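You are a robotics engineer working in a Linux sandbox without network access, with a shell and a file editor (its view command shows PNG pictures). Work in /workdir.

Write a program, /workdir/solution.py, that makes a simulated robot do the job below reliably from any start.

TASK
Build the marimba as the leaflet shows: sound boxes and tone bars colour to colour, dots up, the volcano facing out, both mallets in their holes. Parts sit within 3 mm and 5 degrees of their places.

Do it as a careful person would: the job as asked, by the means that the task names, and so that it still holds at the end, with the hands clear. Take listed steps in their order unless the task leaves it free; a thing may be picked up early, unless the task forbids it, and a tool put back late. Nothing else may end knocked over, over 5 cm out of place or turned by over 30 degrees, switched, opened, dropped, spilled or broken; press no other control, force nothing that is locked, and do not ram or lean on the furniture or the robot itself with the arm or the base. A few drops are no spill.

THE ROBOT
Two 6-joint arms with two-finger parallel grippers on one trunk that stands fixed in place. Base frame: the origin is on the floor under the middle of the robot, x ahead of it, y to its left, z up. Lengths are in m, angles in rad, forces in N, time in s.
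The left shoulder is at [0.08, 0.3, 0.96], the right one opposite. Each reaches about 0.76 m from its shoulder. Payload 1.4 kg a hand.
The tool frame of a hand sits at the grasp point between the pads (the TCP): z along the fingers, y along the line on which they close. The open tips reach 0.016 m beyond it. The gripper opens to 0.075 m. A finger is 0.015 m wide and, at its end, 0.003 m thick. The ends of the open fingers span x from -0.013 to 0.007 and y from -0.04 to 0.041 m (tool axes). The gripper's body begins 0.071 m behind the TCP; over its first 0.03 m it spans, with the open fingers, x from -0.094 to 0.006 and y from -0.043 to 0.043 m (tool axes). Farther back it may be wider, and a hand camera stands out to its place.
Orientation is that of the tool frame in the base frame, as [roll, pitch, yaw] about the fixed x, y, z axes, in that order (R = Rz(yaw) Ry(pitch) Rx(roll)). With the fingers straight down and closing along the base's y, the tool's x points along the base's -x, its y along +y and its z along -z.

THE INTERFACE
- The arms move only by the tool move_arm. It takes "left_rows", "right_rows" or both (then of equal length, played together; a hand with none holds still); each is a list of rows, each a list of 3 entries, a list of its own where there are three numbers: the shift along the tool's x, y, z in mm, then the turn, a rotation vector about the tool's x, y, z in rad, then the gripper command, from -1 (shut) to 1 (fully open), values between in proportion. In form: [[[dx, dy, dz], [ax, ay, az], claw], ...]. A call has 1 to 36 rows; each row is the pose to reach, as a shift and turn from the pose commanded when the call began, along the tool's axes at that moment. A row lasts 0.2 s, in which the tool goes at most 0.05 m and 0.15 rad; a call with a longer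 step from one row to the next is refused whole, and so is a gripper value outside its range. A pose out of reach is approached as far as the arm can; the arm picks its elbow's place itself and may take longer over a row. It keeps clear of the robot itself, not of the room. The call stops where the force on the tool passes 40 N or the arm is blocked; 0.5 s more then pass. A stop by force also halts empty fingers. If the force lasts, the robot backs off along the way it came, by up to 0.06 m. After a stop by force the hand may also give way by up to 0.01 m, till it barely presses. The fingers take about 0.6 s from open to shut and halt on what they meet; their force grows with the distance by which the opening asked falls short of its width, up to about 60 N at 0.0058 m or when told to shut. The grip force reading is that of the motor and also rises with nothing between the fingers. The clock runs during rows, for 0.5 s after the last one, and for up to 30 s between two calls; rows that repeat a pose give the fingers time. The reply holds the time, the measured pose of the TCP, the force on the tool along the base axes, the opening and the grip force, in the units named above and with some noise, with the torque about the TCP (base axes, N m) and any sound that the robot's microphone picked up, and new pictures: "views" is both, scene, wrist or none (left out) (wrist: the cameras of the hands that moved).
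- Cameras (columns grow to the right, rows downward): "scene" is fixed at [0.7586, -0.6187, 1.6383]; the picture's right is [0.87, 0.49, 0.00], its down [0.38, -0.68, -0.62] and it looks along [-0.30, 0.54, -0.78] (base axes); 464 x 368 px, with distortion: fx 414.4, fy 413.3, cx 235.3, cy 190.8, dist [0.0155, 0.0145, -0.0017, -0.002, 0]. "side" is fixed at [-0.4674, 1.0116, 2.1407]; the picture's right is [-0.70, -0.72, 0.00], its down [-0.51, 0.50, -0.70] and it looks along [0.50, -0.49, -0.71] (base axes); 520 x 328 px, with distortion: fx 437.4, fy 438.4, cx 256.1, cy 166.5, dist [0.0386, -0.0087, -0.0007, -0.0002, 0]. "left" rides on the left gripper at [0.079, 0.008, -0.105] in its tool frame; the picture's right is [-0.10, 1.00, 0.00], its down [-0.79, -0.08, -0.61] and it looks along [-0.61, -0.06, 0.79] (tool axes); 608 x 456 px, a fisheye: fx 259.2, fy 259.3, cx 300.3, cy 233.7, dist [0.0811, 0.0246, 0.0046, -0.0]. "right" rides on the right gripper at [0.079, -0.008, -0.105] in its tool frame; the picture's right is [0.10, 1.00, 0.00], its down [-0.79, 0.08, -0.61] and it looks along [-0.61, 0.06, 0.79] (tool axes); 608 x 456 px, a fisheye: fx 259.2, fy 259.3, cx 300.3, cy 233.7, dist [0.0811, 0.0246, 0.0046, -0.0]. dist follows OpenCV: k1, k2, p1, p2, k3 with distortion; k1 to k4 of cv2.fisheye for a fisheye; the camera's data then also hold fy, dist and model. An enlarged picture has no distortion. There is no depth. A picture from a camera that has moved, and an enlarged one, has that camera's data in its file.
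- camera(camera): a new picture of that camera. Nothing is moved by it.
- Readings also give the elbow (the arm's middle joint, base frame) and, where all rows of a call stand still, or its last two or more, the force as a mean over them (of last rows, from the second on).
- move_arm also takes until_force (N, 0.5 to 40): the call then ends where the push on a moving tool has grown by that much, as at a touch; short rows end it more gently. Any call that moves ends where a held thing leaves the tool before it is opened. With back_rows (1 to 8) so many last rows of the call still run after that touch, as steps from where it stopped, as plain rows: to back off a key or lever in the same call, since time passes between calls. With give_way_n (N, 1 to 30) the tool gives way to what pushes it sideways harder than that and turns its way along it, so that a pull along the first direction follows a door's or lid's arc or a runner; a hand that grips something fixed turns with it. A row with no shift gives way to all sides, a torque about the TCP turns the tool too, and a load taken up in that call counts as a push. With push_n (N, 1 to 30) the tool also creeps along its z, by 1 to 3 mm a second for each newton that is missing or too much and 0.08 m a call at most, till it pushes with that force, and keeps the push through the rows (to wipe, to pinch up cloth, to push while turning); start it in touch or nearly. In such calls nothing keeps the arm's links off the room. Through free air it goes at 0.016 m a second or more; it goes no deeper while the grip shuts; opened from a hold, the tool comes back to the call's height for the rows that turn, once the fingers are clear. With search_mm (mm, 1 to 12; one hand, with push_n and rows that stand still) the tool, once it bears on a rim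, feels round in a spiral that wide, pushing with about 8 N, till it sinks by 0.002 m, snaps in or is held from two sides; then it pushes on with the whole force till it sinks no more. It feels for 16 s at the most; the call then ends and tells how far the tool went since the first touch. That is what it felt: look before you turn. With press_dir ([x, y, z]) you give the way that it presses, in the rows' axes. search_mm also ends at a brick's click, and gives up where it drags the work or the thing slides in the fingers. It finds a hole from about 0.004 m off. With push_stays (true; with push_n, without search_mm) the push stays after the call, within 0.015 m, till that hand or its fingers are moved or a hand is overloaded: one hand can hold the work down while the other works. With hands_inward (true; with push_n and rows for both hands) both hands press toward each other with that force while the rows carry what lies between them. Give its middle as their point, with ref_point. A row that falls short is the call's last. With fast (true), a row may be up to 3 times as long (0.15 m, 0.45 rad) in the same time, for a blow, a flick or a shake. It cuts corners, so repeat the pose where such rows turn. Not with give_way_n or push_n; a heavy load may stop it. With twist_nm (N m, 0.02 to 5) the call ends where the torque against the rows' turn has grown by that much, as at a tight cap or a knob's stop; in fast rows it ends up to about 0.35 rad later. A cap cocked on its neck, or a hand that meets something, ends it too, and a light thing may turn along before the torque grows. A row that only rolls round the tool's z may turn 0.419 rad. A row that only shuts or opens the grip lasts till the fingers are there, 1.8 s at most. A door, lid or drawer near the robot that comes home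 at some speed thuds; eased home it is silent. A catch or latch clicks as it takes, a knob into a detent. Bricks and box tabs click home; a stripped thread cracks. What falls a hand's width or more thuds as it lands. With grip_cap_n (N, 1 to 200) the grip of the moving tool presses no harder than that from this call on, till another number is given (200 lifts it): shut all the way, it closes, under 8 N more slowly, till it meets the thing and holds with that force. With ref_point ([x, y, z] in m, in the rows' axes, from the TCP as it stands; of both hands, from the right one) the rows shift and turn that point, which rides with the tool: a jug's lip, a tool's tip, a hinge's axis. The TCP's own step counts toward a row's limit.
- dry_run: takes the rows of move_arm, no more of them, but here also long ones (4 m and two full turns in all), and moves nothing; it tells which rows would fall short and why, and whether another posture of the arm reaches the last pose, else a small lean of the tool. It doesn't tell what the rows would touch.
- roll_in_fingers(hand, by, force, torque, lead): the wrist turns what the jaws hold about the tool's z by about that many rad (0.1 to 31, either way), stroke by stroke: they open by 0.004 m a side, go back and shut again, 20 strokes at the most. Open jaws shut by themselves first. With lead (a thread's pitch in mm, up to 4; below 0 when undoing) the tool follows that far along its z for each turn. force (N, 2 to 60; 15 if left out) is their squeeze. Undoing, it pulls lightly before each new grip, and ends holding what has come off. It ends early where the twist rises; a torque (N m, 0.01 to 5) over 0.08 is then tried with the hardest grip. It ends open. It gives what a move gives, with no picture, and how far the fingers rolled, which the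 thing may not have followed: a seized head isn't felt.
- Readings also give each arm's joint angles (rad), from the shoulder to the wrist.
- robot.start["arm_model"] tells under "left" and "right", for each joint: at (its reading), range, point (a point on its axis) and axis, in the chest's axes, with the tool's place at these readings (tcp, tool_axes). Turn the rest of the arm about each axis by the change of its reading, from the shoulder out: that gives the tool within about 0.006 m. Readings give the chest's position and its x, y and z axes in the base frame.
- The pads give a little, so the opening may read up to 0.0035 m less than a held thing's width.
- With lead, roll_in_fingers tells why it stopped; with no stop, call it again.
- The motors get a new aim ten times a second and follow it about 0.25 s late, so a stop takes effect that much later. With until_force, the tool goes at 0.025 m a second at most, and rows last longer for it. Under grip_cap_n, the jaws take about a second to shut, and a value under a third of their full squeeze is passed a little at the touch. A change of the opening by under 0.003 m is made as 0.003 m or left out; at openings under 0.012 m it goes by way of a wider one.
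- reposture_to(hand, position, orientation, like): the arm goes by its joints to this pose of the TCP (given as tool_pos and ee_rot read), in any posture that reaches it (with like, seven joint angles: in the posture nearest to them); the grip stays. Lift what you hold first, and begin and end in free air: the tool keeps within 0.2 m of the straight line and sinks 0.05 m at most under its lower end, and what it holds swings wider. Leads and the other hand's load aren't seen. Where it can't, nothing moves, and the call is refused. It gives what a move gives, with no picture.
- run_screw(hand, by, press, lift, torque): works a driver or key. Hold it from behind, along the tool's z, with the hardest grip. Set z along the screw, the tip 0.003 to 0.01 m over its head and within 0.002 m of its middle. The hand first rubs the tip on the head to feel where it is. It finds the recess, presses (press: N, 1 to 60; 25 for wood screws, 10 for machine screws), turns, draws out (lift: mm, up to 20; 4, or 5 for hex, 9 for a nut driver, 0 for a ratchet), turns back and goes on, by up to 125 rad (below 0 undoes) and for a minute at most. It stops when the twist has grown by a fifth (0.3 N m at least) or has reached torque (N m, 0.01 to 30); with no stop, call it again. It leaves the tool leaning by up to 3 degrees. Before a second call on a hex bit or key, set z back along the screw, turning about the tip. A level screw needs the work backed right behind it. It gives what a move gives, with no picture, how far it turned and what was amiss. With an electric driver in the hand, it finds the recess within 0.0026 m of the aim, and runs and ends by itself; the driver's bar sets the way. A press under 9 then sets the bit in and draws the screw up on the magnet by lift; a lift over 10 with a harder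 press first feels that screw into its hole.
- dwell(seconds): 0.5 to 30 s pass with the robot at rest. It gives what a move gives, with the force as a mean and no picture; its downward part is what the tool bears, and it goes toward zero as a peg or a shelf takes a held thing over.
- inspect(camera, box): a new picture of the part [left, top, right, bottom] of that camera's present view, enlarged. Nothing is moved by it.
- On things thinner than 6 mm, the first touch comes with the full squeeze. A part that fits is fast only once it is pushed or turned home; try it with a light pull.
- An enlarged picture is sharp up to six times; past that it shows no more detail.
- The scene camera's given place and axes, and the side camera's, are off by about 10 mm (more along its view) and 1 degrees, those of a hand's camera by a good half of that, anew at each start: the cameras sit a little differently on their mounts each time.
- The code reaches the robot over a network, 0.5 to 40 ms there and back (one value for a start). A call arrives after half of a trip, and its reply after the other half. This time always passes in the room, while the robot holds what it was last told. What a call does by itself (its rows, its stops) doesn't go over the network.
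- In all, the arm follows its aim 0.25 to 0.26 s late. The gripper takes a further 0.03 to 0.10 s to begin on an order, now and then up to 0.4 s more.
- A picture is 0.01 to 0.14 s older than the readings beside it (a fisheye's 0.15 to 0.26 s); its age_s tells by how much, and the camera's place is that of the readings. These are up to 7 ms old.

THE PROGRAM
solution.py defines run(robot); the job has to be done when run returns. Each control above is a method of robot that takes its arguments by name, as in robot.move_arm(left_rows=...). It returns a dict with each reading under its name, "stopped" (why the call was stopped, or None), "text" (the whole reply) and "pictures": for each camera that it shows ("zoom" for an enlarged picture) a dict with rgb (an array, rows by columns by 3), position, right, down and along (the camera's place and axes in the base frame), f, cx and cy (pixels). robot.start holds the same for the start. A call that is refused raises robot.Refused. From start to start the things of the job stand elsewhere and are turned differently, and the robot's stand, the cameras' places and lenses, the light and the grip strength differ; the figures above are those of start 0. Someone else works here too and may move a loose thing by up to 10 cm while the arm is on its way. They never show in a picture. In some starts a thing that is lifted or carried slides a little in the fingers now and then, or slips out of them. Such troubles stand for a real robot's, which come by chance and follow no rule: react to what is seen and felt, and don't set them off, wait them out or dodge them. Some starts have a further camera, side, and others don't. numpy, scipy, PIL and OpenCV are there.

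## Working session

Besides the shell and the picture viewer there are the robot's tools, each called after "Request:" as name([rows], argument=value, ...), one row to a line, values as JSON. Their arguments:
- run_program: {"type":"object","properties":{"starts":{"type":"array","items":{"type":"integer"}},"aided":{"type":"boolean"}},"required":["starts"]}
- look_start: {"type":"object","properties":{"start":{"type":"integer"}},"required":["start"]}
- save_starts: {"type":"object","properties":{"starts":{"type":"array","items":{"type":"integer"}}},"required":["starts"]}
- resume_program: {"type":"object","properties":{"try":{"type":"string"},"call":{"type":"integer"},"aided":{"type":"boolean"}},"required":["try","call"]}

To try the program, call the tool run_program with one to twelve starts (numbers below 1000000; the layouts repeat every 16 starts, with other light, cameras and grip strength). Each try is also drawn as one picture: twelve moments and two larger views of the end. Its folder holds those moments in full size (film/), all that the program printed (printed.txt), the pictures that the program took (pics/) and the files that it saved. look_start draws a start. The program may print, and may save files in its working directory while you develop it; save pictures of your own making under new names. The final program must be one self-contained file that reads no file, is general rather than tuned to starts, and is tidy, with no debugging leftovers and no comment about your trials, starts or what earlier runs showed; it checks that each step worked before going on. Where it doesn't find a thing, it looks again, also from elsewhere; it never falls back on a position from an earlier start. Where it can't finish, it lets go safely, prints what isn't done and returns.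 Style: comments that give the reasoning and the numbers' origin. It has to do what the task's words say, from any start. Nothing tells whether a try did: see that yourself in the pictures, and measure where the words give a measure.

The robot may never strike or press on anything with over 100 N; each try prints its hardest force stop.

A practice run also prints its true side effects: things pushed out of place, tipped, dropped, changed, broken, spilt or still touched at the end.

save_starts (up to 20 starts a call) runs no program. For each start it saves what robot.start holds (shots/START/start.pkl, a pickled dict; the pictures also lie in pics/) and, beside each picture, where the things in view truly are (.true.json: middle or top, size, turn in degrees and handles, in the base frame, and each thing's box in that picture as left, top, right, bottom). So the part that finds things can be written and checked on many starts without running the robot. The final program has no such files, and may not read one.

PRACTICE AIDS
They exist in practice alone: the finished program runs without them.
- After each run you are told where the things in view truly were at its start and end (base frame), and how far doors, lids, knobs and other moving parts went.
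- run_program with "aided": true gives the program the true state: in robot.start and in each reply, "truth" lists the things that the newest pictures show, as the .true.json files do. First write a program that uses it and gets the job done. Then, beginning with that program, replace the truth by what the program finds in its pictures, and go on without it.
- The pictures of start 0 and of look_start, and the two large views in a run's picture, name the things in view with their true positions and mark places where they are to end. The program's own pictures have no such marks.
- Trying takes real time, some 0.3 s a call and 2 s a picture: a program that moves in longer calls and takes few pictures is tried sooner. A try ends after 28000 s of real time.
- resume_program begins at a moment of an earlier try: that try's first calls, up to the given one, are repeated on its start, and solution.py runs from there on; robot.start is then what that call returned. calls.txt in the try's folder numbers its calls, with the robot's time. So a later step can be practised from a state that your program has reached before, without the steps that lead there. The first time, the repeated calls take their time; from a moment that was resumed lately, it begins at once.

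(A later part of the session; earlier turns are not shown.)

```bash
cd /workdir; for r in 021_start48 021_start61 020_start46 021_start54; do echo == $r; grep -n 'panel' runs/$r/log.txt | cut -c1-170 | awk 'NR<=60' | grep -v 'search\|doubt' | head -34; done; cat dev/rl.py; cat dev/pv.py
```

```text
== 021_start48
453:[724 t1217 r2263] DO | panel L7.1hh
455:[727 t1228 r2274] look l 1 eye [-0.1  0.3  0.4  0.9  0.2  0.8] panel 0.43/63 0.9 
456:[729 t1231 r2276] reached panel miss 1.3 room 3.9 open 20 off(tool) [-1.  -0.7  0.2] q [-0.01, 1.27, 0.89, 0.01, 2.46, 0.53]
461:[734 t1239 r2287] look l 1 eye [-0.2  0.  -0.2  0.1  1.   0.2] panel 0.82/93 1.9 
463:[737 t1248 r2301] look l 1 eye [ 0.  -0.5  0.3 -1.1 -0.3 -0.6] frame 0.83/232 0.2; blueB 0.29/29; purpleB 0.36/46; pinkB 0.41/43; panel 0.81/93 0.2 
464:[740 t1257 r2312] look r 1 eye [-0.  -0.1 -0.1 -0.5  0.4 -0.2] frame 0.76/376 0.1; redB 0.24/33; orangeB 0.46/32; panel 0.84/79 2.0 
465:[743 t1263 r2318] reached panel miss 1.2 room 5.0 open 20 off(tool) [ 1.  -0.6 -0.1] q [0.21, 0.64, 1.31, 1.1, 0.76, -1.71]
467:[748 t1274 r2335] look r 1 eye [-0.5 -0.  -0.4 -0.4  2.7 -0.3] frame 0.77/332 0.1; yellowB 0.48/35; panel 0.85/70 0.7 
470:[750 t1280 r2345] look r 1 eye [-0.4 -0.4 -0.7 -2.3  2.5  0.6] frame 0.54/309 0.1; redB 0.23/85; panel 0.74/82 0.1 
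472:[752 t1288 r2357] look l 1 eye [-0.2 -0.  -0.2  0.1  1.3 -0.3] frame 0.67/401 0.1; redB 0.32/29; panel 0.50/58 0.5 
473:[755 t1293 r2362] reached panel miss 1.7 room 5.0 open 20 off(tool) [ 1.1 -0.2  1.1] q [0.21, 0.37, 1.67, 1.16, 1.14, -1.74]
476:[760 t1304 r2376] look l 1 eye [-0.2 -0.3 -0.2 -0.1  1.3 -2.5] frame 0.85/272 0.1; panel 0.51/59 1.3 
478:[762 t1308 r2383] look l 1 eye [ 0.1  0.3  0.   1.6 -0.3  0. ] frame 0.64/347 0.3; blueB 0.48/52; purpleB 0.47/53; panel 0.88/59 1.3; secondM 0.28/37 0.3 
479:[766 t1310 r2389] look l 3 eye [ 0.6  0.  -0.   0.6 -2.4 -0.8] frame 0.58/937 0.9; panel 0.62/245 1.1 
483:[774 t1319 r2404] look l 3 eye [ 0.4  0.2  0.2  0.8 -1.   0.7] frame 0.62/855 0.8; pinkB 0.43/36; panel 0.61/195 0.3 
485:[779 t1324 r2414] look l 3 eye [-0.  -0.1 -0.2  1.   0.5 -1.6] frame 0.57/964 1.1; panel 0.63/228 0.9 
486:[779 t1324 r2414] put panel [ 0.6 -1.   0.1] 0.2deg
514:[822 t1401 r2515] look r 1 eye [-0.  -0.1 -0.5 -1.7  0.8 -0.4] frame 0.82/281 1.0; orangeb 0.67/275 0.2; panel 0.48/133 
515:[824 t1407 r2524] look l 1 eye [-0.   0.1  0.  -0.3  0.   0.2] frame 0.79/313 1.6; yellowB 0.30/42; orangeb 0.67/46 0.7; panel 0.28/204; firstM 0.24/36 0.3; secondM 0
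516:[826 t1411 r2530] look l 1 eye [ 0.3  0.   0.3 -0.9 -1.7  0.9] frame 0.57/233 0.1; orangeb 0.83/89 1.3; panel 0.24/236; firstM 0.29/37 0.4; secondM 0.34/37 0.1 
520:[832 t1421 r2549] look l 1 eye [-0.1  0.5 -0.4  1.6  1.   1.5] frame 0.55/203 0.2; orangeb 0.79/102 1.1; panel 0.29/269; firstM 0.47/44 0.2; secondM 0.43/37 0.1 
530:[854 t1443 r2598] look l 3 eye [-0.1  0.1 -0.   2.   0.3 -0.8] frame 0.59/892 1.0; orangeB 0.36/107; orangeb 0.66/365 0.9; panel 0.31/234 
543:[869 t1477 r2644] look r 1 eye [-0.  -0.4 -0.  -0.7  0.3 -1.1] frame 0.35/188 0.2; yellowb 0.56/72 1.5; orangeb 0.44/42; panel 0.36/292 
545:[871 t1480 r2649] look r 1 eye [ 0.  -0.1  0.7  1.6 -2.1 -2. ] frame 0.49/253 0.3; redB 0.18/32; yellowb 0.76/40 0.7; panel 0.32/342 
549:[877 t1491 r2669] look r 1 eye [-0.1  0.1 -0.  -0.2  0.4  0.5] frame 0.51/244 0.2; redB 0.40/37; yellowb 0.80/36 0.4; panel 0.30/353 
551:[879 t1497 r2681] look r 1 eye [ 1.1 -0.6  0.2 -0.6 -1.7 -1.4] frame 0.72/322 0.8; redB 0.45/68; orangeB 0.34/31; yellowb 0.87/34 0.2; panel 0.25/347 
552:[883 t1499 r2688] look r 3 eye [ 0.5  0.1 -0.5  0.7  0.3  0.2] frame 0.60/636 0.9; rack 0.22/28 0.4; orangeB 0.49/46; yellowb 0.74/252 0.6; panel 0.40/561 
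556:[891 t1507 r2705] look r 3 eye [ 0.3 -0.4 -0.1 -0.7 -0.4 -0.7] frame 0.57/540 0.5; orangeB 0.28/54; yellowb 0.54/303 0.4; redb 0.47/40 0.1; orangeb 0.50/311; panel 0.
559:[896 t1512 r2717] look r 3 eye [ 0.1 -0.1  0.1  0.2  0.7 -0.6] frame 0.61/738 1.1; orangeB 0.36/55; yellowb 0.55/399 0.9; redb 0.45/40 0.2; orangeb 0.49/395; panel 0.
569:[905 t1533 r2743] look r 1 eye [ 0.5 -0.3 -0.3 -0.6 -0.5 -0.6] frame 0.66/247 0.5; greenb 0.64/88 0.3; yellowb 0.39/112; panel 0.34/548 
570:[909 t1535 r2750] look r 3 eye [-0.  -0.1  0.3  0.   0.7 -0.1] frame 0.62/625 0.4; rack 0.24/40 0.4; orangeB 0.19/33; greenb 0.69/314 0.3; orangeb 0.48/386; panel 0.3
572:[915 t1540 r2761] look r 3 eye [ 0.2 -0.2  0.3 -0.8 -0.3  0.6] frame 0.62/626 0.5; rack 0.24/38 0.2; orangeB 0.20/33; greenb 0.71/317 0.2; orangeb 0.48/379; panel 0.3
576:[923 t1548 r2775] look r 3 eye [ 0.4 -0.7  0.1 -1.8 -0.5 -1.3] frame 0.57/558 0.6; rack 0.13/33 0.2; greenB 0.26/49; yellowB 0.19/39; greenb 0.53/364 0.4; yellowb 0.4
579:[928 t1553 r2786] look r 3 eye [-0.  -0.2  0.1  0.6  1.1 -1.6] frame 0.60/616 1.1; greenB 0.27/48; yellowB 0.31/41; orangeB 0.26/39; greenb 0.51/408 0.4; yellowb 0.46
== 021_start61
89:[187 t306 r615] look l 1 eye [-0.5 -0.3 -0.4  0.   1.9 -0.9] frame 0.64/154 0.3; greenB 0.85/261 0.5; panel 0.44/39 0.5 
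268:[457 t759 r1395] look l 3 eye [-0.5  0.4 -0.6  1.7  2.6  0.8] frame 0.74/944 0.2; panel 0.43/36 0.8 
463:[720 t1215 r2167] look l 2 eye [-0.1 -0.1 -1.  -0.7  1.6  0.3] frame 0.90/42 0.2; stand 0.45/188 5.2; panel 0.49/287 6.0 
465:[720 t1215 r2167] DO | panel L4.7h
466:[722 t1222 r2176] look l 1 eye [-0.1  0.1 -0.6 -0.4  1.3 -0.6] panel 0.75/38 0.8 
467:[724 t1226 r2180] reached panel miss 1.1 room 5.0 open 20 off(tool) [ 0.1  1.1 -0.2] q [0.08, 1.19, 1.02, 0.13, 2.34, 0.43]
470:[727 t1229 r2185] look l 1 eye [-0.  -0.2 -0.3 -0.4  0.1 -0.4] panel 0.75/63 0.8 
472:[729 t1236 r2197] look l 1 eye [-0.3 -0.2 -0.3 -0.   1.6 -0.9] frame 0.77/242 0.2; panel 0.75/59 0.3 
473:[731 t1243 r2209] look r 1 eye [ 0.   0.   0.4 -0.3 -1.   0.7] frame 0.67/414 0.1; redB 0.32/76; panel 0.85/72 2.4 
474:[734 t1249 r2216] reached panel miss 1.1 room 5.0 open 20 off(tool) [-0.4  0.3 -0.9] q [0.69, 0.5, 2.12, -0.64, 1.2, -1.06]
476:[740 t1262 r2239] look r 1 eye [ 0.   0.   0.3 -0.7 -1.2  0.6] frame 0.74/352 0.2; panel 0.83/56 0.6 
478:[742 t1266 r2248] look r 1 eye [ 0.1  0.4 -0.   0.1 -0.7  0. ] frame 0.74/318 0.3; redB 0.23/110; orangeB 0.19/42; panel 0.64/56 0.1 
480:[744 t1272 r2257] look l 1 eye [-0.1 -0.  -0.1  0.3  0.5 -0.7] frame 0.65/99 0.0; panel 0.30/510 3.8 
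481:[746 t1276 r2261] reached panel miss 0.9 room 5.0 open 75 off(tool) [-0.8  0.2  0.2] q [0.33, 0.36, 2.25, -0.34, 1.43, 1.21]
484:[751 t1287 r2277] look l 1 eye [-0.1  0.1 -0.2  0.6  0.1 -0.3] frame 0.78/235 0.1; blueB 0.40/28; panel 0.31/546 2.2 
487:[753 t1292 r2285] look l 1 eye [ 0.1 -0.2  0.7 -0.6 -0.9 -0.8] frame 0.71/432 0.3; panel 0.27/547 0.1 SUS {'panel'}
488:[756 t1292 r2290] in hand panel [0.5, np.float64(0.17), np.float64(0.26), np.float64(0.17), np.float64(0.26)]
490:[760 t1297 r2299] look l 3 eye [ 0.6  0.2  0.8 -0.9 -1.   1.2] frame 0.65/920 0.3; panel 0.28/787 2.3 
493:[766 t1302 r2310] look l 3 eye [-0.   0.   0.4 -0.2 -0.3  0.2] frame 0.66/936 0.1; panel 0.28/785 0.5 
497:[773 t1310 r2324] look l 3 eye [ 0.1 -0.1  0.5 -0.8 -0.7 -0.3] frame 0.70/939 0.1; panel 0.28/729 0.3 
500:[778 t1315 r2336] look l 3 eye [ 0.4  0.2  0.4 -0.8 -0.6  0.8] frame 0.70/955 0.1; panel 0.30/738 0.8 
501:[778 t1315 r2336] put panel [0.3 0.1 0.8] 1.0deg
522:[810 t1394 r2428] look l 1 eye [-0.   0.7 -0.1  1.9  0.8  1.6] frame 0.69/172 0.4; redB 0.16/89; orangeb 0.82/122 0.2; panel 0.38/56 
523:[814 t1395 r2435] look l 3 eye [ 0.  -0.1  0.4 -0.3 -0.6 -0.3] frame 0.69/793 0.3; redB 0.48/243; orangeb 0.76/334 0.4; panel 0.49/151 
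526:[822 t1403 r2447] look l 3 eye [ 0.1  0.2  0.4  0.7 -0.6  0.4] frame 0.64/776 0.1; orangeb 0.59/307 0.2; panel 0.42/220 
528:[827 t1408 r2458] look l 3 eye [ 0.1 -0.   0.4  0.2 -1.1  0.5] frame 0.65/929 0.3; orangeb 0.72/360 1.7; panel 0.31/498 
540:[839 t1432 r2489] look l 1 eye [-0.2 -0.2 -0.2  0.   1.3 -0.1] frame 0.80/254 0.3; yellowb 0.70/270 0.3; panel 0.32/181 
542:[841 t1438 r2499] look r 1 eye [-0.1 -0.1  0.  -1.2  0.1  1.3] frame 0.42/224 0.2; redB 0.34/59; orangeB 0.47/32; yellowb 0.90/88 2.2; panel 0.32/126 
544:[843 t1441 r2504] look r 1 eye [ 0.   0.4  0.2  1.6 -0.7  1.2] frame 0.40/279 0.2; redB 0.33/73; yellowb 0.90/41 0.3; panel 0.25/71 
548:[849 t1452 r2518] look r 1 eye [ 0.3 -0.3  0.2 -0.5 -1.3 -1.5] frame 0.41/281 0.2; redB 0.28/82; yellowb 0.84/41 0.8; panel 0.21/62 
550:[851 t1456 r2525] look r 1 eye [ 0.1 -0.   0.2 -0.5 -0.1  0.8] frame 0.71/331 0.2; yellowb 0.82/32 0.1; panel 0.20/285 
551:[855 t1459 r2532] look r 3 eye [-0.   0.3  0.2  0.8 -0.4  0.8] frame 0.69/679 0.3; blueB 0.45/47; orangeB 0.31/52; yellowb 0.77/242 0.5; panel 0.33/533 
553:[861 t1464 r2545] look r 3 eye [-0.3  0.1 -0.6  0.1  2.1  0.7] frame 0.68/706 0.1; blueB 0.41/43; orangeB 0.30/56; yellowb 0.77/246 0.5; panel 0.34/503 
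556:[869 t1471 r2560] look r 3 eye [-0.   0.3  0.4  1.6 -0.4  0.4] frame 0.70/600 0.1; blueB 0.45/46; orangeB 0.27/58; yellowb 0.68/283 0.4; panel 0.30/495 
== 020_start46
313:[529 t951 r2181] DO | panel L0.8
314:[533 t966 r2199] look l 1 eye [-0.2 -0.  -0.1  0.5  1.5  0.7] frame 0.65/93 0.1; panel 0.87/40 0.3 
318:[543 t979 r2213] reached panel miss 0.6 room 3.4 open 20 off(tool) [-0.1  0.1 -0.6] q [-0.14, 0.86, 1.29, 0.98, 1.75, 1.45]
320:[546 t982 r2221] look l 1 eye [ 0.3 -0.1 -0.  -0.3 -1.1  0.5] frame 0.63/69 0.0; panel 0.69/47 1.1 
322:[549 t992 r2239] look l 1 eye [-0.3  0.3  0.6 -1.1 -0.3  1.8] frame 0.73/360 0.4; purpleb 0.46/36 0.2; panel 0.84/67 0.6 
324:[553 t993 r2247] look l 3 eye [-0.2  0.1 -0.4  1.   1.4 -0.3] frame 0.75/895 0.3; purpleb 0.49/35 0.2; panel 0.46/461 0.8 
327:[558 t997 r2259] look l 3 eye [ 0.1 -0.2  0.1 -0.5 -0.9 -0.6] frame 0.75/888 0.1; purpleb 0.47/35 0.2; panel 0.47/456 0.1 
330:[563 t1002 r2276] look l 3 eye [-0.3 -0.  -0.2  1.1  0.1  0.7] frame 0.77/799 0.3; panel 0.44/369 0.2 
333:[568 t1007 r2288] look l 3 eye [ 0.1  0.   0.2 -0.  -1.4 -0.2] frame 0.75/913 0.3; purpleb 0.49/36 0.1; panel 0.50/457 0.4 
334:[568 t1007 r2288] put panel [ 0.4 -0.1  0.2] 0.4deg
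347:[578 t1028 r2328] look l 1 eye [-0.5  0.   0.  -0.5  3.2  1.1] frame 0.76/310 0.0; redb 0.77/178 0.2; panel 0.50/43 
363:[609 t1074 r2414] look l 1 eye [ 0.1 -0.   0.  -1.6 -0.7  2. ] frame 0.61/218 0.1; redB 0.19/28; orangeb 0.87/70 1.3; panel 0.34/112; orangeB 0.33/27 
365:[611 t1076 r2420] look l 1 eye [-0.   0.   0.2  0.3 -0.2 -0.7] frame 0.47/162 0.0; redB 0.09/34; orangeb 0.86/36 0.4; panel 0.24/109 
369:[617 t1087 r2436] look l 1 eye [0.1 0.3 0.  1.8 0.  0.4] frame 0.45/182 0.1; redB 0.27/33; orangeb 0.83/55 1.7; panel 0.27/133 
371:[619 t1091 r2445] look l 1 eye [ 0.1 -0.1 -0.1 -0.4  0.8 -0.1] frame 0.61/285 0.2; orangeb 0.72/13 0.2; panel 0.43/166 
374:[629 t1098 r2464] look l 3 eye [-0.2  0.2 -0.4  0.4  1.8  1. ] frame 0.74/771 0.2; redB 0.37/54; orangeb 0.72/209 0.5; panel 0.49/295 
376:[635 t1103 r2474] look l 3 eye [ 0.3 -0.2  0.8 -1.3 -2.7  0.4] frame 0.69/715 0.3; redB 0.35/59; orangeb 0.61/219 0.1; panel 0.40/325 
379:[640 t1108 r2484] look l 3 eye [ 0.1  0.  -0.2 -0.6  0.3  1.6] frame 0.70/790 0.4; redB 0.39/57; orangeb 0.55/302 2.1; panel 0.40/415; purpleB 0.42/33 
387:[648 t1126 r2515] look l 1 eye [-0.7  0.1 -0.  -0.5  3.9 -0.8] frame 0.76/197 0.7; yellowb 0.76/143 0.3; orangeb 0.49/177; panel 0.23/334 
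388:[652 t1128 r2523] look l 3 eye [ 0.3 -0.3  0.4 -2.8 -0.8 -0.3] frame 0.75/623 0.4; redB 0.35/41; yellowb 0.74/319 0.2; orangeb 0.49/342; panel 0.38/598 
390:[659 t1134 r2538] look l 3 eye [-0.2 -0.1  0.  -0.5  1.  -0.3] frame 0.69/601 0.1; redB 0.28/39; yellowb 0.56/329 0.1; orangeb 0.39/338; panel 0.35/559 
393:[664 t1138 r2550] look l 3 eye [-0.1 -0.   0.2 -2.   1.4  0.7] frame 0.74/658 0.3; redB 0.33/36; yellowb 0.51/358 0.3; orangeb 0.46/313; panel 0.35/695 
399:[668 t1146 r2563] look l 3 eye [ 0.   0.1 -0.3  0.6  0.6  1.1] frame 0.55/572 0.2; rack 0.86/299 1.4; yellowb 0.42/51; orangeb 0.22/42; panel 0.25/417 
414:[692 t1172 r2604] look l 3 eye [ 0.  -0.2 -0.3  0.2  1.1 -1.7] frame 0.59/583 0.3; rack 0.87/298 0.3; yellowb 0.47/40; orangeb 0.34/36; panel 0.30/304 
424:[707 t1200 r2655] look r 1 eye [ 0.3  0.1  0.2 -0.4 -0.9 -0.6] frame 0.73/253 0.3; greenb 0.81/209 0.1; yellowb 0.40/58; panel 0.30/230 
425:[710 t1210 r2681] look l 1 eye [ 0.1 -0.1  0.1 -0.  -0.4 -0.6] frame 0.67/266 0.1; blueB 0.42/44; greenb 0.87/125 1.3; panel 0.21/325; purpleB 0.50/30 
426:[712 t1212 r2689] look l 1 eye [ 0.3 -0.6  0.7 -2.2 -2.7 -1.3] frame 0.68/205 0.2; greenb 0.88/120 0.5; panel 0.18/307 
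429:[718 t1222 r2715] look l 1 eye [ 0.1 -0.2  0.2 -1.4 -0.7  0.2] frame 0.67/179 0.1; greenb 0.83/111 1.1; panel 0.17/294 
431:[720 t1228 r2726] look l 1 eye [ 0.3 -0.  -0.1 -1.9 -0.3  1. ] frame 0.72/207 0.2; greenb 0.73/94 0.2; yellowb 0.40/140; orangeb 0.46/97; panel 0.29/277 
432:[724 t1230 r2734] look l 3 eye [ 0.2 -0.1 -0.1 -1.5  0.   0.6] frame 0.73/553 0.1; greenb 0.70/250 0.8; yellowb 0.38/301; orangeb 0.42/316; panel 0.32/734 
434:[730 t1235 r2747] look l 3 eye [-0.1 -0.1 -0.3 -1.   1.  -0.2] frame 0.74/560 0.1; greenb 0.71/251 0.2; yellowb 0.38/302; orangeb 0.42/317; panel 0.35/664 
436:[737 t1242 r2766] look l 3 eye [ 0.  -0.1  0.1 -1.6  0.3 -0.1] frame 0.71/500 0.1; greenb 0.61/278 0.4; yellowb 0.43/262; orangeb 0.45/227; panel 0.35/778 
439:[742 t1246 r2776] look l 3 eye [-0.2 -0.1 -0.1 -1.5  1.5  0.5] frame 0.69/565 0.2; redB 0.10/32; greenb 0.54/303 0.3; yellowb 0.40/278; orangeb 0.40/278; panel 0.35/9
448:[755 t1268 r2813] look l 3 eye [-0.2  0.  -0.5 -0.7  1.9 -0.1] frame 0.73/484 0.4; greenb 0.45/304; tealb 0.76/266 0.1; yellowb 0.44/319; redb 0.50/97; orangeb 0.46/2
== 021_start54
379:[555 t956 r1885] DO | panel L3.6h
381:[557 t962 r1891] look l 1 eye [ 0.4  0.1 -0.1  0.7 -1.   0.7] frame 0.17/86 0.2; tealb 0.04/38 0.5; panel 0.87/80 0.7 
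382:[561 t968 r1898] reached panel miss 0.7 room 5.0 open 20 off(tool) [-0.4 -0.2  0.2] q [-0.25, 1.2, 1.02, 0.62, 0.96, 1.86]
387:[564 t971 r1905] look l 1 eye [-0.1 -0.2 -0.2 -0.2  0.5 -0.6] frame 0.14/94 0.2; redb 0.49/135 0.7; panel 0.85/116 0.9 
390:[567 t982 r1925] look l 1 eye [ 0.1  0.2 -0.5  2.2  0.4 -0.3] frame 0.46/173 0.0; panel 0.82/116 0.3 
392:[569 t986 r1936] look r 1 eye [-0.2  0.1  0.1 -0.   0.1  1.1] frame 0.83/242 0.1; panel 0.32/390 4.9 
393:[571 t990 r1941] reached panel miss 1.4 room 5.0 open 75 off(tool) [-1.   0.3  0.8] q [0.27, 0.4, 1.89, 1.06, 1.23, 1.68]
396:[577 t1004 r1966] look r 1 eye [-0.2  0.2  0.1  0.9  0.8  0.4] frame 0.80/156 0.2; panel 0.31/459 1.5 
400:[580 t1016 r1987] look r 1 eye [ 0.4 -0.1  1.2  0.8 -2.2 -0.2] frame 0.43/145 0.2; panel 0.25/459 0.5 SUS {'panel'}
401:[583 t1016 r1993] in hand panel [0.5, np.float64(0.31), np.float64(0.32), np.float64(0.31), np.float64(0.31)]
403:[587 t1020 r2003] look r 3 eye [ 0.7  0.2  1.   3.  -2.5  0.8] frame 0.73/943 0.1; panel 0.34/810 2.5 
406:[593 t1026 r2018] look r 3 eye [ 0.1 -0.   0.6  1.5 -1.3 -0.5] frame 0.75/948 0.2; panel 0.36/812 0.4 
411:[599 t1033 r2032] look r 3 eye [ 0.4  0.3  0.5  1.7 -1.3  0.8] frame 0.74/971 0.2; panel 0.36/689 0.2 
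414:[604 t1038 r2042] look r 3 eye [ 0.   0.1 -0.  -0.3  0.2  0.3] frame 0.77/1089 0.4; panel 0.36/614 1.0 
415:[604 t1038 r2042] put panel [ 0.3 -0.5  0.1] 0.2deg
451:[650 t1112 r2157] look r 1 eye [-0.3 -0.1 -0.4 -0.9  2.3 -0.3] frame 0.74/333 0.2; orangeb 0.64/239 0.2; panel 0.37/273 
452:[653 t1121 r2171] look l 1 eye [-0.3  0.3 -0.3  2.1  1.9 -0.7] frame 0.61/240 0.0; orangeb 0.71/124 1.5; panel 0.17/243 
455:[660 t1135 r2194] look l 1 eye [-0.1 -0.3  0.2  0.4 -0.4 -2. ] frame 0.57/271 0.2; pinkB 0.04/40; orangeb 0.81/133 1.3; panel 0.17/180 
457:[662 t1140 r2204] look l 1 eye [ 0.3 -0.4  0.1 -1.4 -0.8 -0.3] frame 0.68/281 0.5; orangeb 0.67/133 0.3; panel 0.45/133 
466:[683 t1158 r2248] look l 3 eye [ 0.   0.   0.2 -0.5  0.4  0.2] frame 0.73/729 0.1; redB 0.11/42; orangeB 0.41/49; orangeb 0.59/380 0.8; panel 0.44/251 
475:[694 t1183 r2277] look l 1 eye [ 0.1  0.3  0.   0.8 -0.4  0.9] frame 0.82/196 0.3; yellowb 0.77/191 0.1; panel 0.44/138 
476:[698 t1185 r2283] look l 3 eye [-0.2  0.1 -0.8  1.9  2.2 -1.2] frame 0.75/566 0.2; redB 0.21/39; pinkb 0.44/29 0.6; yellowb 0.63/336 0.2; panel 0.47/206 
483:[709 t1194 r2305] look l 3 eye [ 0.2 -0.3  0.2 -1.1 -1.3  0.6] frame 0.71/540 0.2; redB 0.14/27; yellowb 0.62/357 0.5; orangeb 0.43/307; panel 0.39/236; yellowB 0.37/
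486:[714 t1199 r2314] look l 3 eye [-0.   0.  -0.2 -0.5  0.7  0.6] frame 0.75/578 0.1; redB 0.14/33; yellowb 0.57/388 0.8; orangeb 0.47/367; panel 0.39/379; yellowB 0.33/
496:[726 t1224 r2342] look r 1 eye [-0.2  0.2 -0.6 -0.9  3.2  0.3] frame 0.87/258 0.3; greenb 0.77/245 0.4; panel 0.40/247 
498:[728 t1230 r2353] look l 1 eye [ 0.6 -0.2  0.7 -1.  -4.2  0. ] frame 0.67/275 0.1; blueB 0.48/26; greenb 0.50/55 0.9; panel 0.26/213 
499:[730 t1233 r2359] look l 1 eye [-0.3 -0.3  0.1 -0.7  0.9 -1.5] frame 0.64/247 0.2; greenb 0.61/102 0.8; panel 0.25/140 
502:[736 t1243 r2371] look l 1 eye [-0.3  0.2 -0.4  1.   2.   0.6] frame 0.67/241 0.1; greenb 0.79/115 0.7; panel 0.17/113 
505:[738 t1247 r2378] look l 1 eye [ 0.1 -0.3  0.5 -0.7 -1.3 -0.5] frame 0.48/179 0.1; greenb 0.79/110 0.0; panel 0.37/171 
507:[742 t1249 r2384] look l 3 eye [ 0.2  0.1  0.1  0.1 -0.3  0.5] frame 0.66/430 0.1; greenb 0.70/253 0.6; panel 0.25/297 
510:[748 t1254 r2395] look l 3 eye [ 0.   0.1 -0.1  0.2  0.1  0.1] frame 0.68/451 0.1; greenb 0.72/253 0.1; panel 0.21/281 
515:[756 t1262 r2409] look l 3 eye [-0.3  0.2 -0.1  0.9  0.6  0.1] frame 0.66/363 0.3; greenb 0.53/202 1.0; panel 0.25/470 
519:[761 t1268 r2422] look l 3 eye [-0.3 -0.2  0.2  0.8 -0.2 -1.5] frame 0.55/469 0.8; rack 0.33/67 0.6; redB 0.22/114; orangeB 0.41/51; greenb 0.67/197 1.7; panel 0.26/5
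542:[792 t1314 r2494] look l 2 eye [ 0.2 -0.6  0.  -3.1 -0.8  0.5] frame 0.69/444 0.3; greenb 0.44/183; tealb 0.62/256 0.0; yellowb 0.44/125; panel 0.44/144 
from d2 import *
exec(open('/workdir/dev/dbg.py').read().replace('Arm.send=send',''),lib.__dict__)
lib.TRACE=lambda *a:0
np.set_printoptions(precision=2,suppress=True,linewidth=170)
def rundir(run): return glob.glob(f'/workdir/runs/{run}*')[0]
class Fake:
    Refused=Exception
    def __init__(s,run): s.run=run;s.queue=[]
    def inspect(s,camera,box): return {'pictures':{'zoom':load_pic(s.queue.pop(0))}}
def job_at(run,n=None):
    f=sorted(glob.glob(rundir(run)+'/ck/*.pkl'));f=f[-1] if n is None else [x for x in f if int(x[-8:-4])<=n][-1]
    return lib.load_job(f,Fake(run))
def pic_files(run): return sorted(glob.glob(rundir(run)+'/pics/*zoom*.png'))
_keys={}
def look_at(run,n):
    "things and views of the look that ended at call n"
    T,V,G=pickle.load(open(rundir(run)+f'/looks/{n:04d}.pkl','rb'));SHP=lib.shape_names();things={k:Thing(k,SHP[k],t) for k,t in T.items()};views=[]
    keys=_keys.setdefault(run,{})
    for cam,VT,f,c,R,O,key in V:
        if key not in keys:
            for f in sorted(pic_files(run),key=lambda f:abs(int(os.path.basename(f).split('_')[0])-n)):
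                if f not in keys.values(): keys[cv2.imread(f)[::40,::40].sum()]=f
                if key in keys: break
        v=View(load_pic(keys[key]),cam,None,G[cam]);v.T=VT;v.riders=[Thing('robot',s,t) for s,t in zip(LINKS,R)];v.others=[Thing('robot',s,t) for s,t in zip(LINKS*2,O)];views.append(v)
    return things,views
def looks_of(run): return [int(f[-8:-4]) for f in sorted(glob.glob(rundir(run)+'/looks/*.pkl'))]
def show(run,ns,out='/workdir/v/s.png',H=400,names=None,raw=False):
    rows=[]
    for n in ns:
        n=min(looks_of(run),key=lambda k:abs(k-n));things,views=look_at(run,n);sc=list(things.values());so=[t for t in sc if t.name not in('table','trunk','leaflet') and (not names or t.name in names)];ims=[]
        for v in views:
            k=H/v.size[1];im=cv2.resize(v.raw[:,:,::-1],None,fx=k,fy=k,interpolation=cv2.INTER_AREA) if raw else overlay(v,so,sc,scale=k,spacing=4/k)
            ims.append(np.ascontiguousarray(im[:H]))
        cv2.putText(ims[0],str(n),(5,20),0,.7,(0,255,255),2);rows.append(np.hstack([np.pad(i,((0,H-len(i)),(0,0),(0,0))) for i in ims]))
    W=max(1600,max(r.shape[1] for r in rows));lines=[[]]
    for r in rows:
        if sum(x.shape[1] for x in lines[-1])+r.shape[1]>W: lines.append([])
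        lines[-1].append(r)
    lines=[np.hstack(l) for l in lines];W=max(l.shape[1] for l in lines)
    cv2.imwrite(out,np.vstack([np.pad(l,((0,0),(0,W-l.shape[1]),(0,0))) for l in lines]))
if __name__=='__main__':
    a=sys.argv[2:];show(sys.argv[1],[int(x) for x in a if x.isdigit()],raw='raw' in a,H=next((int(x[1:]) for x in a if x[0]=='H'),400))
"outer face of the fitted panel, and the mallets, in the last looks of some runs"
from rl import *
rows=[]
for run in sys.argv[1:]:
    L=looks_of(run);best=[(-1,None),(-1,None)]
    for n in L[-14:]:
        things,views=look_at(run,n);F=things['frame'].T;sc=list(things.values())
        for v in views:
            for k,(pts,nor) in enumerate(((carry(F@SEATS['panel'],grid(np.linspace(-.06,.06,7),[-.0045],np.linspace(-.02,.02,4))),-F[:3,1]),(carry(F,grid([.222+.006],[-.032,.032],np.linspace(.12,.19,8))),None))):
                px,d=v.project(pts);s=pts-v.eye;seen=v.holds(px)&(d>0)&(trace(v.eye,unit(s),sc+v.riders+v.others)[0]>norm(s)-(.003 if k==0 else .02))
                w=seen.mean()**2*(max(-unit(s).mean(0)@nor,0) if k==0 else norm(unit(s).mean(0)[:2]))*min(v.f/d.mean(),2500)
                if w>best[k][0]: best[k]=(w,(v,F))
    ims=[]
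    for k,(w,(v,F)) in enumerate(best):
        if k==0:
            g=grid(np.linspace(.045,-.045,120),[-.004],np.linspace(-.1,.1,260))[:,::-1];px=v.project(carry(F@SEATS['panel'],g))[0].reshape(120,260,2);ims.append(lookup(v.raw,px)[:,:,::-1])
        else:
            px=v.project(carry(F,grid([.2,.245],[-.06,.06],[.09,.235])))[0];c=(px.min(0)+px.max(0))/2;h=np.ptp(px,axis=0).max()/2
            ims.append(lookup(v.raw,(c+grid(np.linspace(-h,h,120),np.linspace(-h,h,120))[:,::-1]).reshape(120,120,2))[:,:,::-1])
    im=np.ascontiguousarray(np.hstack(ims));cv2.putText(im,run[-2:],(2,14),0,.5,(0,255,255),1);rows.append(im)
while len(rows)%3: rows.append(0*rows[0])
cv2.imwrite('/workdir/v/s.png',np.vstack([np.hstack(rows[k:k+3]) for k in range(0,len(rows),3)]))
```

```bash
cd /workdir; cat dev/dbg.py; cat dev/d2.py
```

```text
import pickle,time,os,sys,traceback,resource
np.set_printoptions(precision=1,suppress=True,linewidth=200)
class Spy:
    def __init__(s,robot,n=0): s.r=robot;s.start=robot.start;s.Refused=robot.Refused;s.n=n;s.t=0;s.t0=time.time();s.inside=0
    def __getattr__(s,n):
        if n.startswith('__'): raise AttributeError(n)
        def call(**kw):
            t=time.time()
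            try: r=getattr(s.r,n)(**kw)
            finally: s.n+=1;s.inside+=time.time()-t
            s.t=r.get('t',s.t)
            snd=[l for l in r.get('text','').splitlines() if 'sound' in l.lower() or 'heard' in l.lower()]
            if snd and 'none' not in snd[0].lower(): say('SOUND',snd[0][:100])
            return r
        return call
class Capped(Exception): pass
CAP=[75,16];SPY=None;MOVES=[];STATE={};BRIEF=[]
def say(*a):
    with open('log.txt','a') as f: f.write(f'[{SPY.n} t{SPY.t:.0f} r{time.time()-SPY.t0:.0f}] '+' '.join(map(str,a))+'\n')
def _overlay(view,sought,scene):
    im=view.raw[:,:,::-1].copy();e=Edges(view,sought,scene,spacing=4,most=900)
    if len(e):
        for u,s,p in zip(e.pixels,e.agreement(),e.plain): im[int(round(u[1])),int(round(u[0]))]=(0,255,0) if s>.5 else (255,128,0) if p else (255,0,255)
    return im
def short(n): return n.replace(' box','B').replace(' bar','b').replace(' mallet','M')
def TRACE(kind,*A):
    if kind=='look':
        arm,views,sought,scores,eye,own,wanted=A;w=STATE['job'].world
        say('look',arm.name[0],len(views),'eye',(eye.basis@eye.moved)*1000,'; '.join(f'{short(t.name)} {s:.2f}/{c:.0f}'+(f' {norm((own[t].basis@own[t].moved)[:3])*1000:.1f}' if t in own else '') for t,(s,c) in scores.items() if s<.5 and c>25 or t in wanted or t.name=='frame'),'SUS '+str(w.suspects) if w.suspects else '')
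        os.makedirs('looks',exist_ok=True);pickle.dump(({n:t.T for n,t in w.things.items()},[(v.camera,v.T,v.f,v.centre,[l.T for l in v.riders],[l.T for l in v.others],v.raw[::40,::40].sum()) for v in views],w.gains),open(f'looks/{SPY.n:04d}.pkl','wb'))
    elif kind=='step':
        checkpoint(A[0])
        if time.time()-SPY.t0>CAP[0]*60 or sum(b[0]=='!' for b in BRIEF)>=CAP[1]: raise Capped()
    elif kind=='options': say('options',str(A[0]).replace('np.float64',''))
    elif kind=='do':
        what,t,p=A;n=short(t.name)
        if what=='take': s=f'| {n} {p.start.arm.name[0].upper()}{p.cost:.1f}'+'h'*len(p.meetings)
        elif what=='held': s='lay' if not p else 'H' if p.meetings else f'p{p.cost:.1f}'
        elif what=='aside': s=f'| ASIDE {n}'
        elif what=='back': s='| BACK'
        elif what=='rake':
            if BRIEF and BRIEF[-1].startswith(('| '+n,'| ASIDE')): return
            s=f'| RAKE {n} {p.arm.name[0].upper()}{p.cost:.1f}'
        else: s=f'| {"drag" if p.press else "push"}{"*" if p.arm.held else ""} {n} {p.arm.name[0].upper()}({p.move[0]*1000:.0f},{p.move[1]*1000:.0f})'
        BRIEF.append(s);say('DO',s)
    elif kind=='setback': BRIEF.append(f'!{SPY.n}');say('SETBACK',A[0])
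    elif kind=='reached':
        arm,thing,stop,miss=A;say('reached',thing.name,f'miss {miss*1000:.1f} room {stop.room*1000:.1f} open {stop.opening*1000:.0f}','off(tool)',(inv(tool_of(stop))@arm.tool)[:3,3]*1000,'q',np.round(arm.q,2).tolist())
    elif kind=='closed': say('closed',f'{A[0].width*1000:.1f}/{A[2]*1000:.1f}')
    elif kind=='lined': say('lined',f'miss {A[2]*1000:.1f} moved {A[3]*1000:.1f}')
    elif kind=='stroke': say('stroke short',A[2]*1000)
    elif kind=='lowered': say('lowered',A[2].mean(0)*1000,f'zmax {A[2][:,2].max()*1000:.1f}')
    elif kind=='put': say('put',A[0].name,(A[0].centre-spot(A[1],A[0].shape.middle))*1000,f'{np.degrees(np.arccos(min(A[0].T[2,2],1))):.1f}deg')
    elif kind=='nudged': say('nudged',A[0].name,'went',(A[0].centre-spot(A[1],A[0].shape.middle))*1000,f'{heading(A[0].T@inv(A[1]))/DEG:.0f}deg planned',(spot(A[2],A[0].shape.middle)-spot(A[1],A[0].shape.middle))*1000,f'{heading(A[2]@inv(A[1]))/DEG:.0f}deg')
    elif kind=='doubt': say('doubt',A[0],f'{A[1]:.2f}/{A[2]:.0f} colour {A[3]:.2f}')
    elif kind=='part':
        if 'stocked' in STATE or A[0]>2: say('part',A[0],A[1],f'{A[2]:.2f} {A[3]:.2f}',A[4].centre*1000 if A[4].T is not None else '')
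    elif kind=='fingers': pass
    else: say(kind,*A)
_send=Arm.send
def send(s,aims,opening=None,**o):
    m0,a0=s.motors.copy(),s.aim.copy()
    try: return _send(s,aims,opening,**o)
    finally: MOVES.append((SPY.n,s.side,m0,a0,np.array(aims),s.motors.copy(),bool(s.held),sys._getframe(1).f_code.co_name))
Arm.send=send
def shape_names(): return dict(frame=FRAME,rack=RACK,table=TABLE,leaflet=LEAFLET,stand=STAND,trunk=TRUNK,**{n:p[0] for n,p in PARTS.items()})
def checkpoint(job):
    w=job.world;os.makedirs('ck',exist_ok=True)
    if not os.path.exists('ck/start.pk'): pickle.dump(SPY.start,open('ck/start.pk','wb'))
    if 'frame' in w.things: STATE['stocked']=1
    d=dict(n=SPY.n,things={n:(t.T,t.doubt) for n,t in w.things.items()},arms={n:{k:(v.name if k=='held' and v else v) for k,v in a.__dict__.items() if k!='robot'} for n,a in w.arms.items()},
           rest={k:v for k,v in w.__dict__.items() if k not in('robot','arms','things','attempt','failures')},failures=[(t.name,T) for t,T in w.failures+[w.attempt]*bool(w.attempt and sys._getframe(2).f_locals.get('upset'))],job={k:v for k,v in job.__dict__.items() if k!='world'})
    pickle.dump(d,open(f'ck/{SPY.n:04d}.pkl','wb'));pickle.dump(MOVES,open('moves.pkl','wb'))
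def load_job(path,robot):
    d=pickle.load(open(path,'rb'));robot.n=d['n']
    robot.start=pickle.load(open(os.path.dirname(path)+'/start.pk','rb'))
    job=Job(robot);w=job.world;SH=shape_names();w.things={}
    for n,(T,doubt) in d['things'].items(): w.things[n]=Thing(n,SH[n],T);w.things[n].doubt=doubt
    w.__dict__.update(d['rest']);job.__dict__.update(d['job']);w.failures=[(w.things.get(n) or Thing(n,None,None),T) for n,T in d['failures']]
    for n,a in w.arms.items():
        a.__dict__.update(d['arms'][n]);a.held=w.things[a.held] if a.held else None
    return job
_print=print
def print(*a):
    if not str(a[0]).startswith('Setback'): _print(*a)
def run(robot):
    global SPY
    SPY=Spy(robot)
    if robot.start['t']>5:
        job=load_job(open('/workdir/resume.txt').read().strip(),SPY);STATE['stocked']=1
    else: job=Job(SPY)
    STATE['job']=job
    try:
        if 'experiment' in globals(): experiment(job)
        else: job.work();job.wind_up()
    except Capped: print('CAPPED, seated',len(job.world.seated))
    except Exception: say(traceback.format_exc());print(traceback.format_exc()[-900:])
    checkpoint(job);say('END',' '.join(BRIEF))
    print(f'{SPY.n} calls, real {time.time()-SPY.t0:.0f}s, in robot {SPY.inside:.0f}s, cpu {time.process_time():.0f}s, {resource.getrusage(0).ru_maxrss//1024}MB')
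from lib import *
import lib
def world_from(s,pics=True):
    st,rec=survey(s)
    class Rb: start=st
    w=World(Rb);return w,[w.put_arms(View(r['pic'],r['cam'],r['arms'])) for r in rec if pics]
def report(w,s):
    t=truth(s);f=t['marimba frame'];F=pose(rz(f['yaw']*DEG),(*f['centre'][:2],.74))@shift((-.011,.002,0));G=F@inv(w['frame'].T);bad=[]
    for n,th in w.things.items():
        b=t.get(n.replace(' bar',' dotted tone bar').replace(' box',' sound box'))
        if b:
            T=G@th.T;e=norm(T[:3,3]-b['centre'])*1000;tl=np.degrees(np.arccos(np.clip(T[2,2],-1,1)))
            if e>5 or abs(tl-b['tilt'])>3.5: bad.append(f'{n} {e:.1f} tilt {tl:.0f}/{b["tilt"]}')
    d=gap(F,w['frame'].T)
    return f"gauge {d[0]*1000:.0f}mm {d[1]/DEG:.1f}deg edge {w['table'].T[0,3]-w['frame'].T[0,3]:.3f} missing {[n for n in list(PARTS)+['rack','leaflet','stand'] if n not in w.things]} {bad}"
def dump(w,s,views): pickle.dump(({n:t.T for n,t in w.things.items()},{n:(a.errors,a.doubt) for n,a in w.arms.items()},w.gains,{v.f*1e6+v.raw[::50,::50].sum():v.T for v in views}),open(f'/workdir/data/w{s}.pkl','wb'))
SH=dict(frame=FRAME,rack=RACK,table=TABLE,leaflet=LEAFLET,stand=STAND,trunk=TRUNK,**{n:p[0] for n,p in PARTS.items()})
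def restore(s,pics=True):
    T,E,G,V=pickle.load(open(f'/workdir/data/w{s}.pkl','rb'));w,views=world_from(s,pics);w.gains=G;keep=[]
    for n,a in w.arms.items(): a.errors,a.doubt=E[n]
    w.things={n:Thing(n,SH[n],t) for n,t in T.items()}
    for v in views:
        k=v.f*1e6+v.raw[::50,::50].sum()
        if k in V:
            w.put_arms(v);X=V[k]@inv(v.T);v.T=V[k];v.balance(G[v.camera]);keep.append(v)
            for r in v.riders: r.T=X@r.T
    return w,keep
def crops(w,views,names,n=4,size=300,grow=.03):
    rows=[]
    for name in names:
        t=w[name] if isinstance(name,str) else name;sc=[x for x in w.scene if x is not t]+[t];best=sorted(views,key=lambda v:-len(Edges(v,[t],sc,spacing=12)))[:n];row=[]
        for v in best:
            c,z=v.project(t.centre);h=(t.shape.radius+grow)*v.f/z;k=size/2/h;im=overlay(v,[t],sc,scale=k,spacing=6/k)
            row.append(cv2.getRectSubPix(im,(size,size),tuple(map(float,c*k))))
        rows.append(np.hstack(row))
    return np.vstack(rows)
if __name__=='__main__':
    for s in map(int,sys.argv[1:]):
        t0=time.time()
        def tr(kind,*A):
            if kind!="part": print(kind,A[1]*1000,np.round(A[2],2).ravel());return
            c,n,g,a,t,l=A
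            if len(sys.argv)<3 or (a<.6 or g<.8 or (l or 0)<0) and c>2: print(f'   {c} {n} {g:.2f} {a:.2f} {l or 0:.2f}',t.centre.round(3) if t.T is not None else '',f'{time.time()-t0:.0f}')
        lib.TRACE=tr
        w,v=world_from(s)
        try: v=w.take_stock(v)
        except Setback as e: print(s,e);continue
        print(s,len(v),f'{time.time()-t0:.0f}s',report(w,s),flush=True);dump(w,s,v)
```

```bash
cd /workdir/dev; export OMP_NUM_THREADS=1; python rl.py 021_start48 690 708 740 752 779 H260
```

```text
(no output)
```

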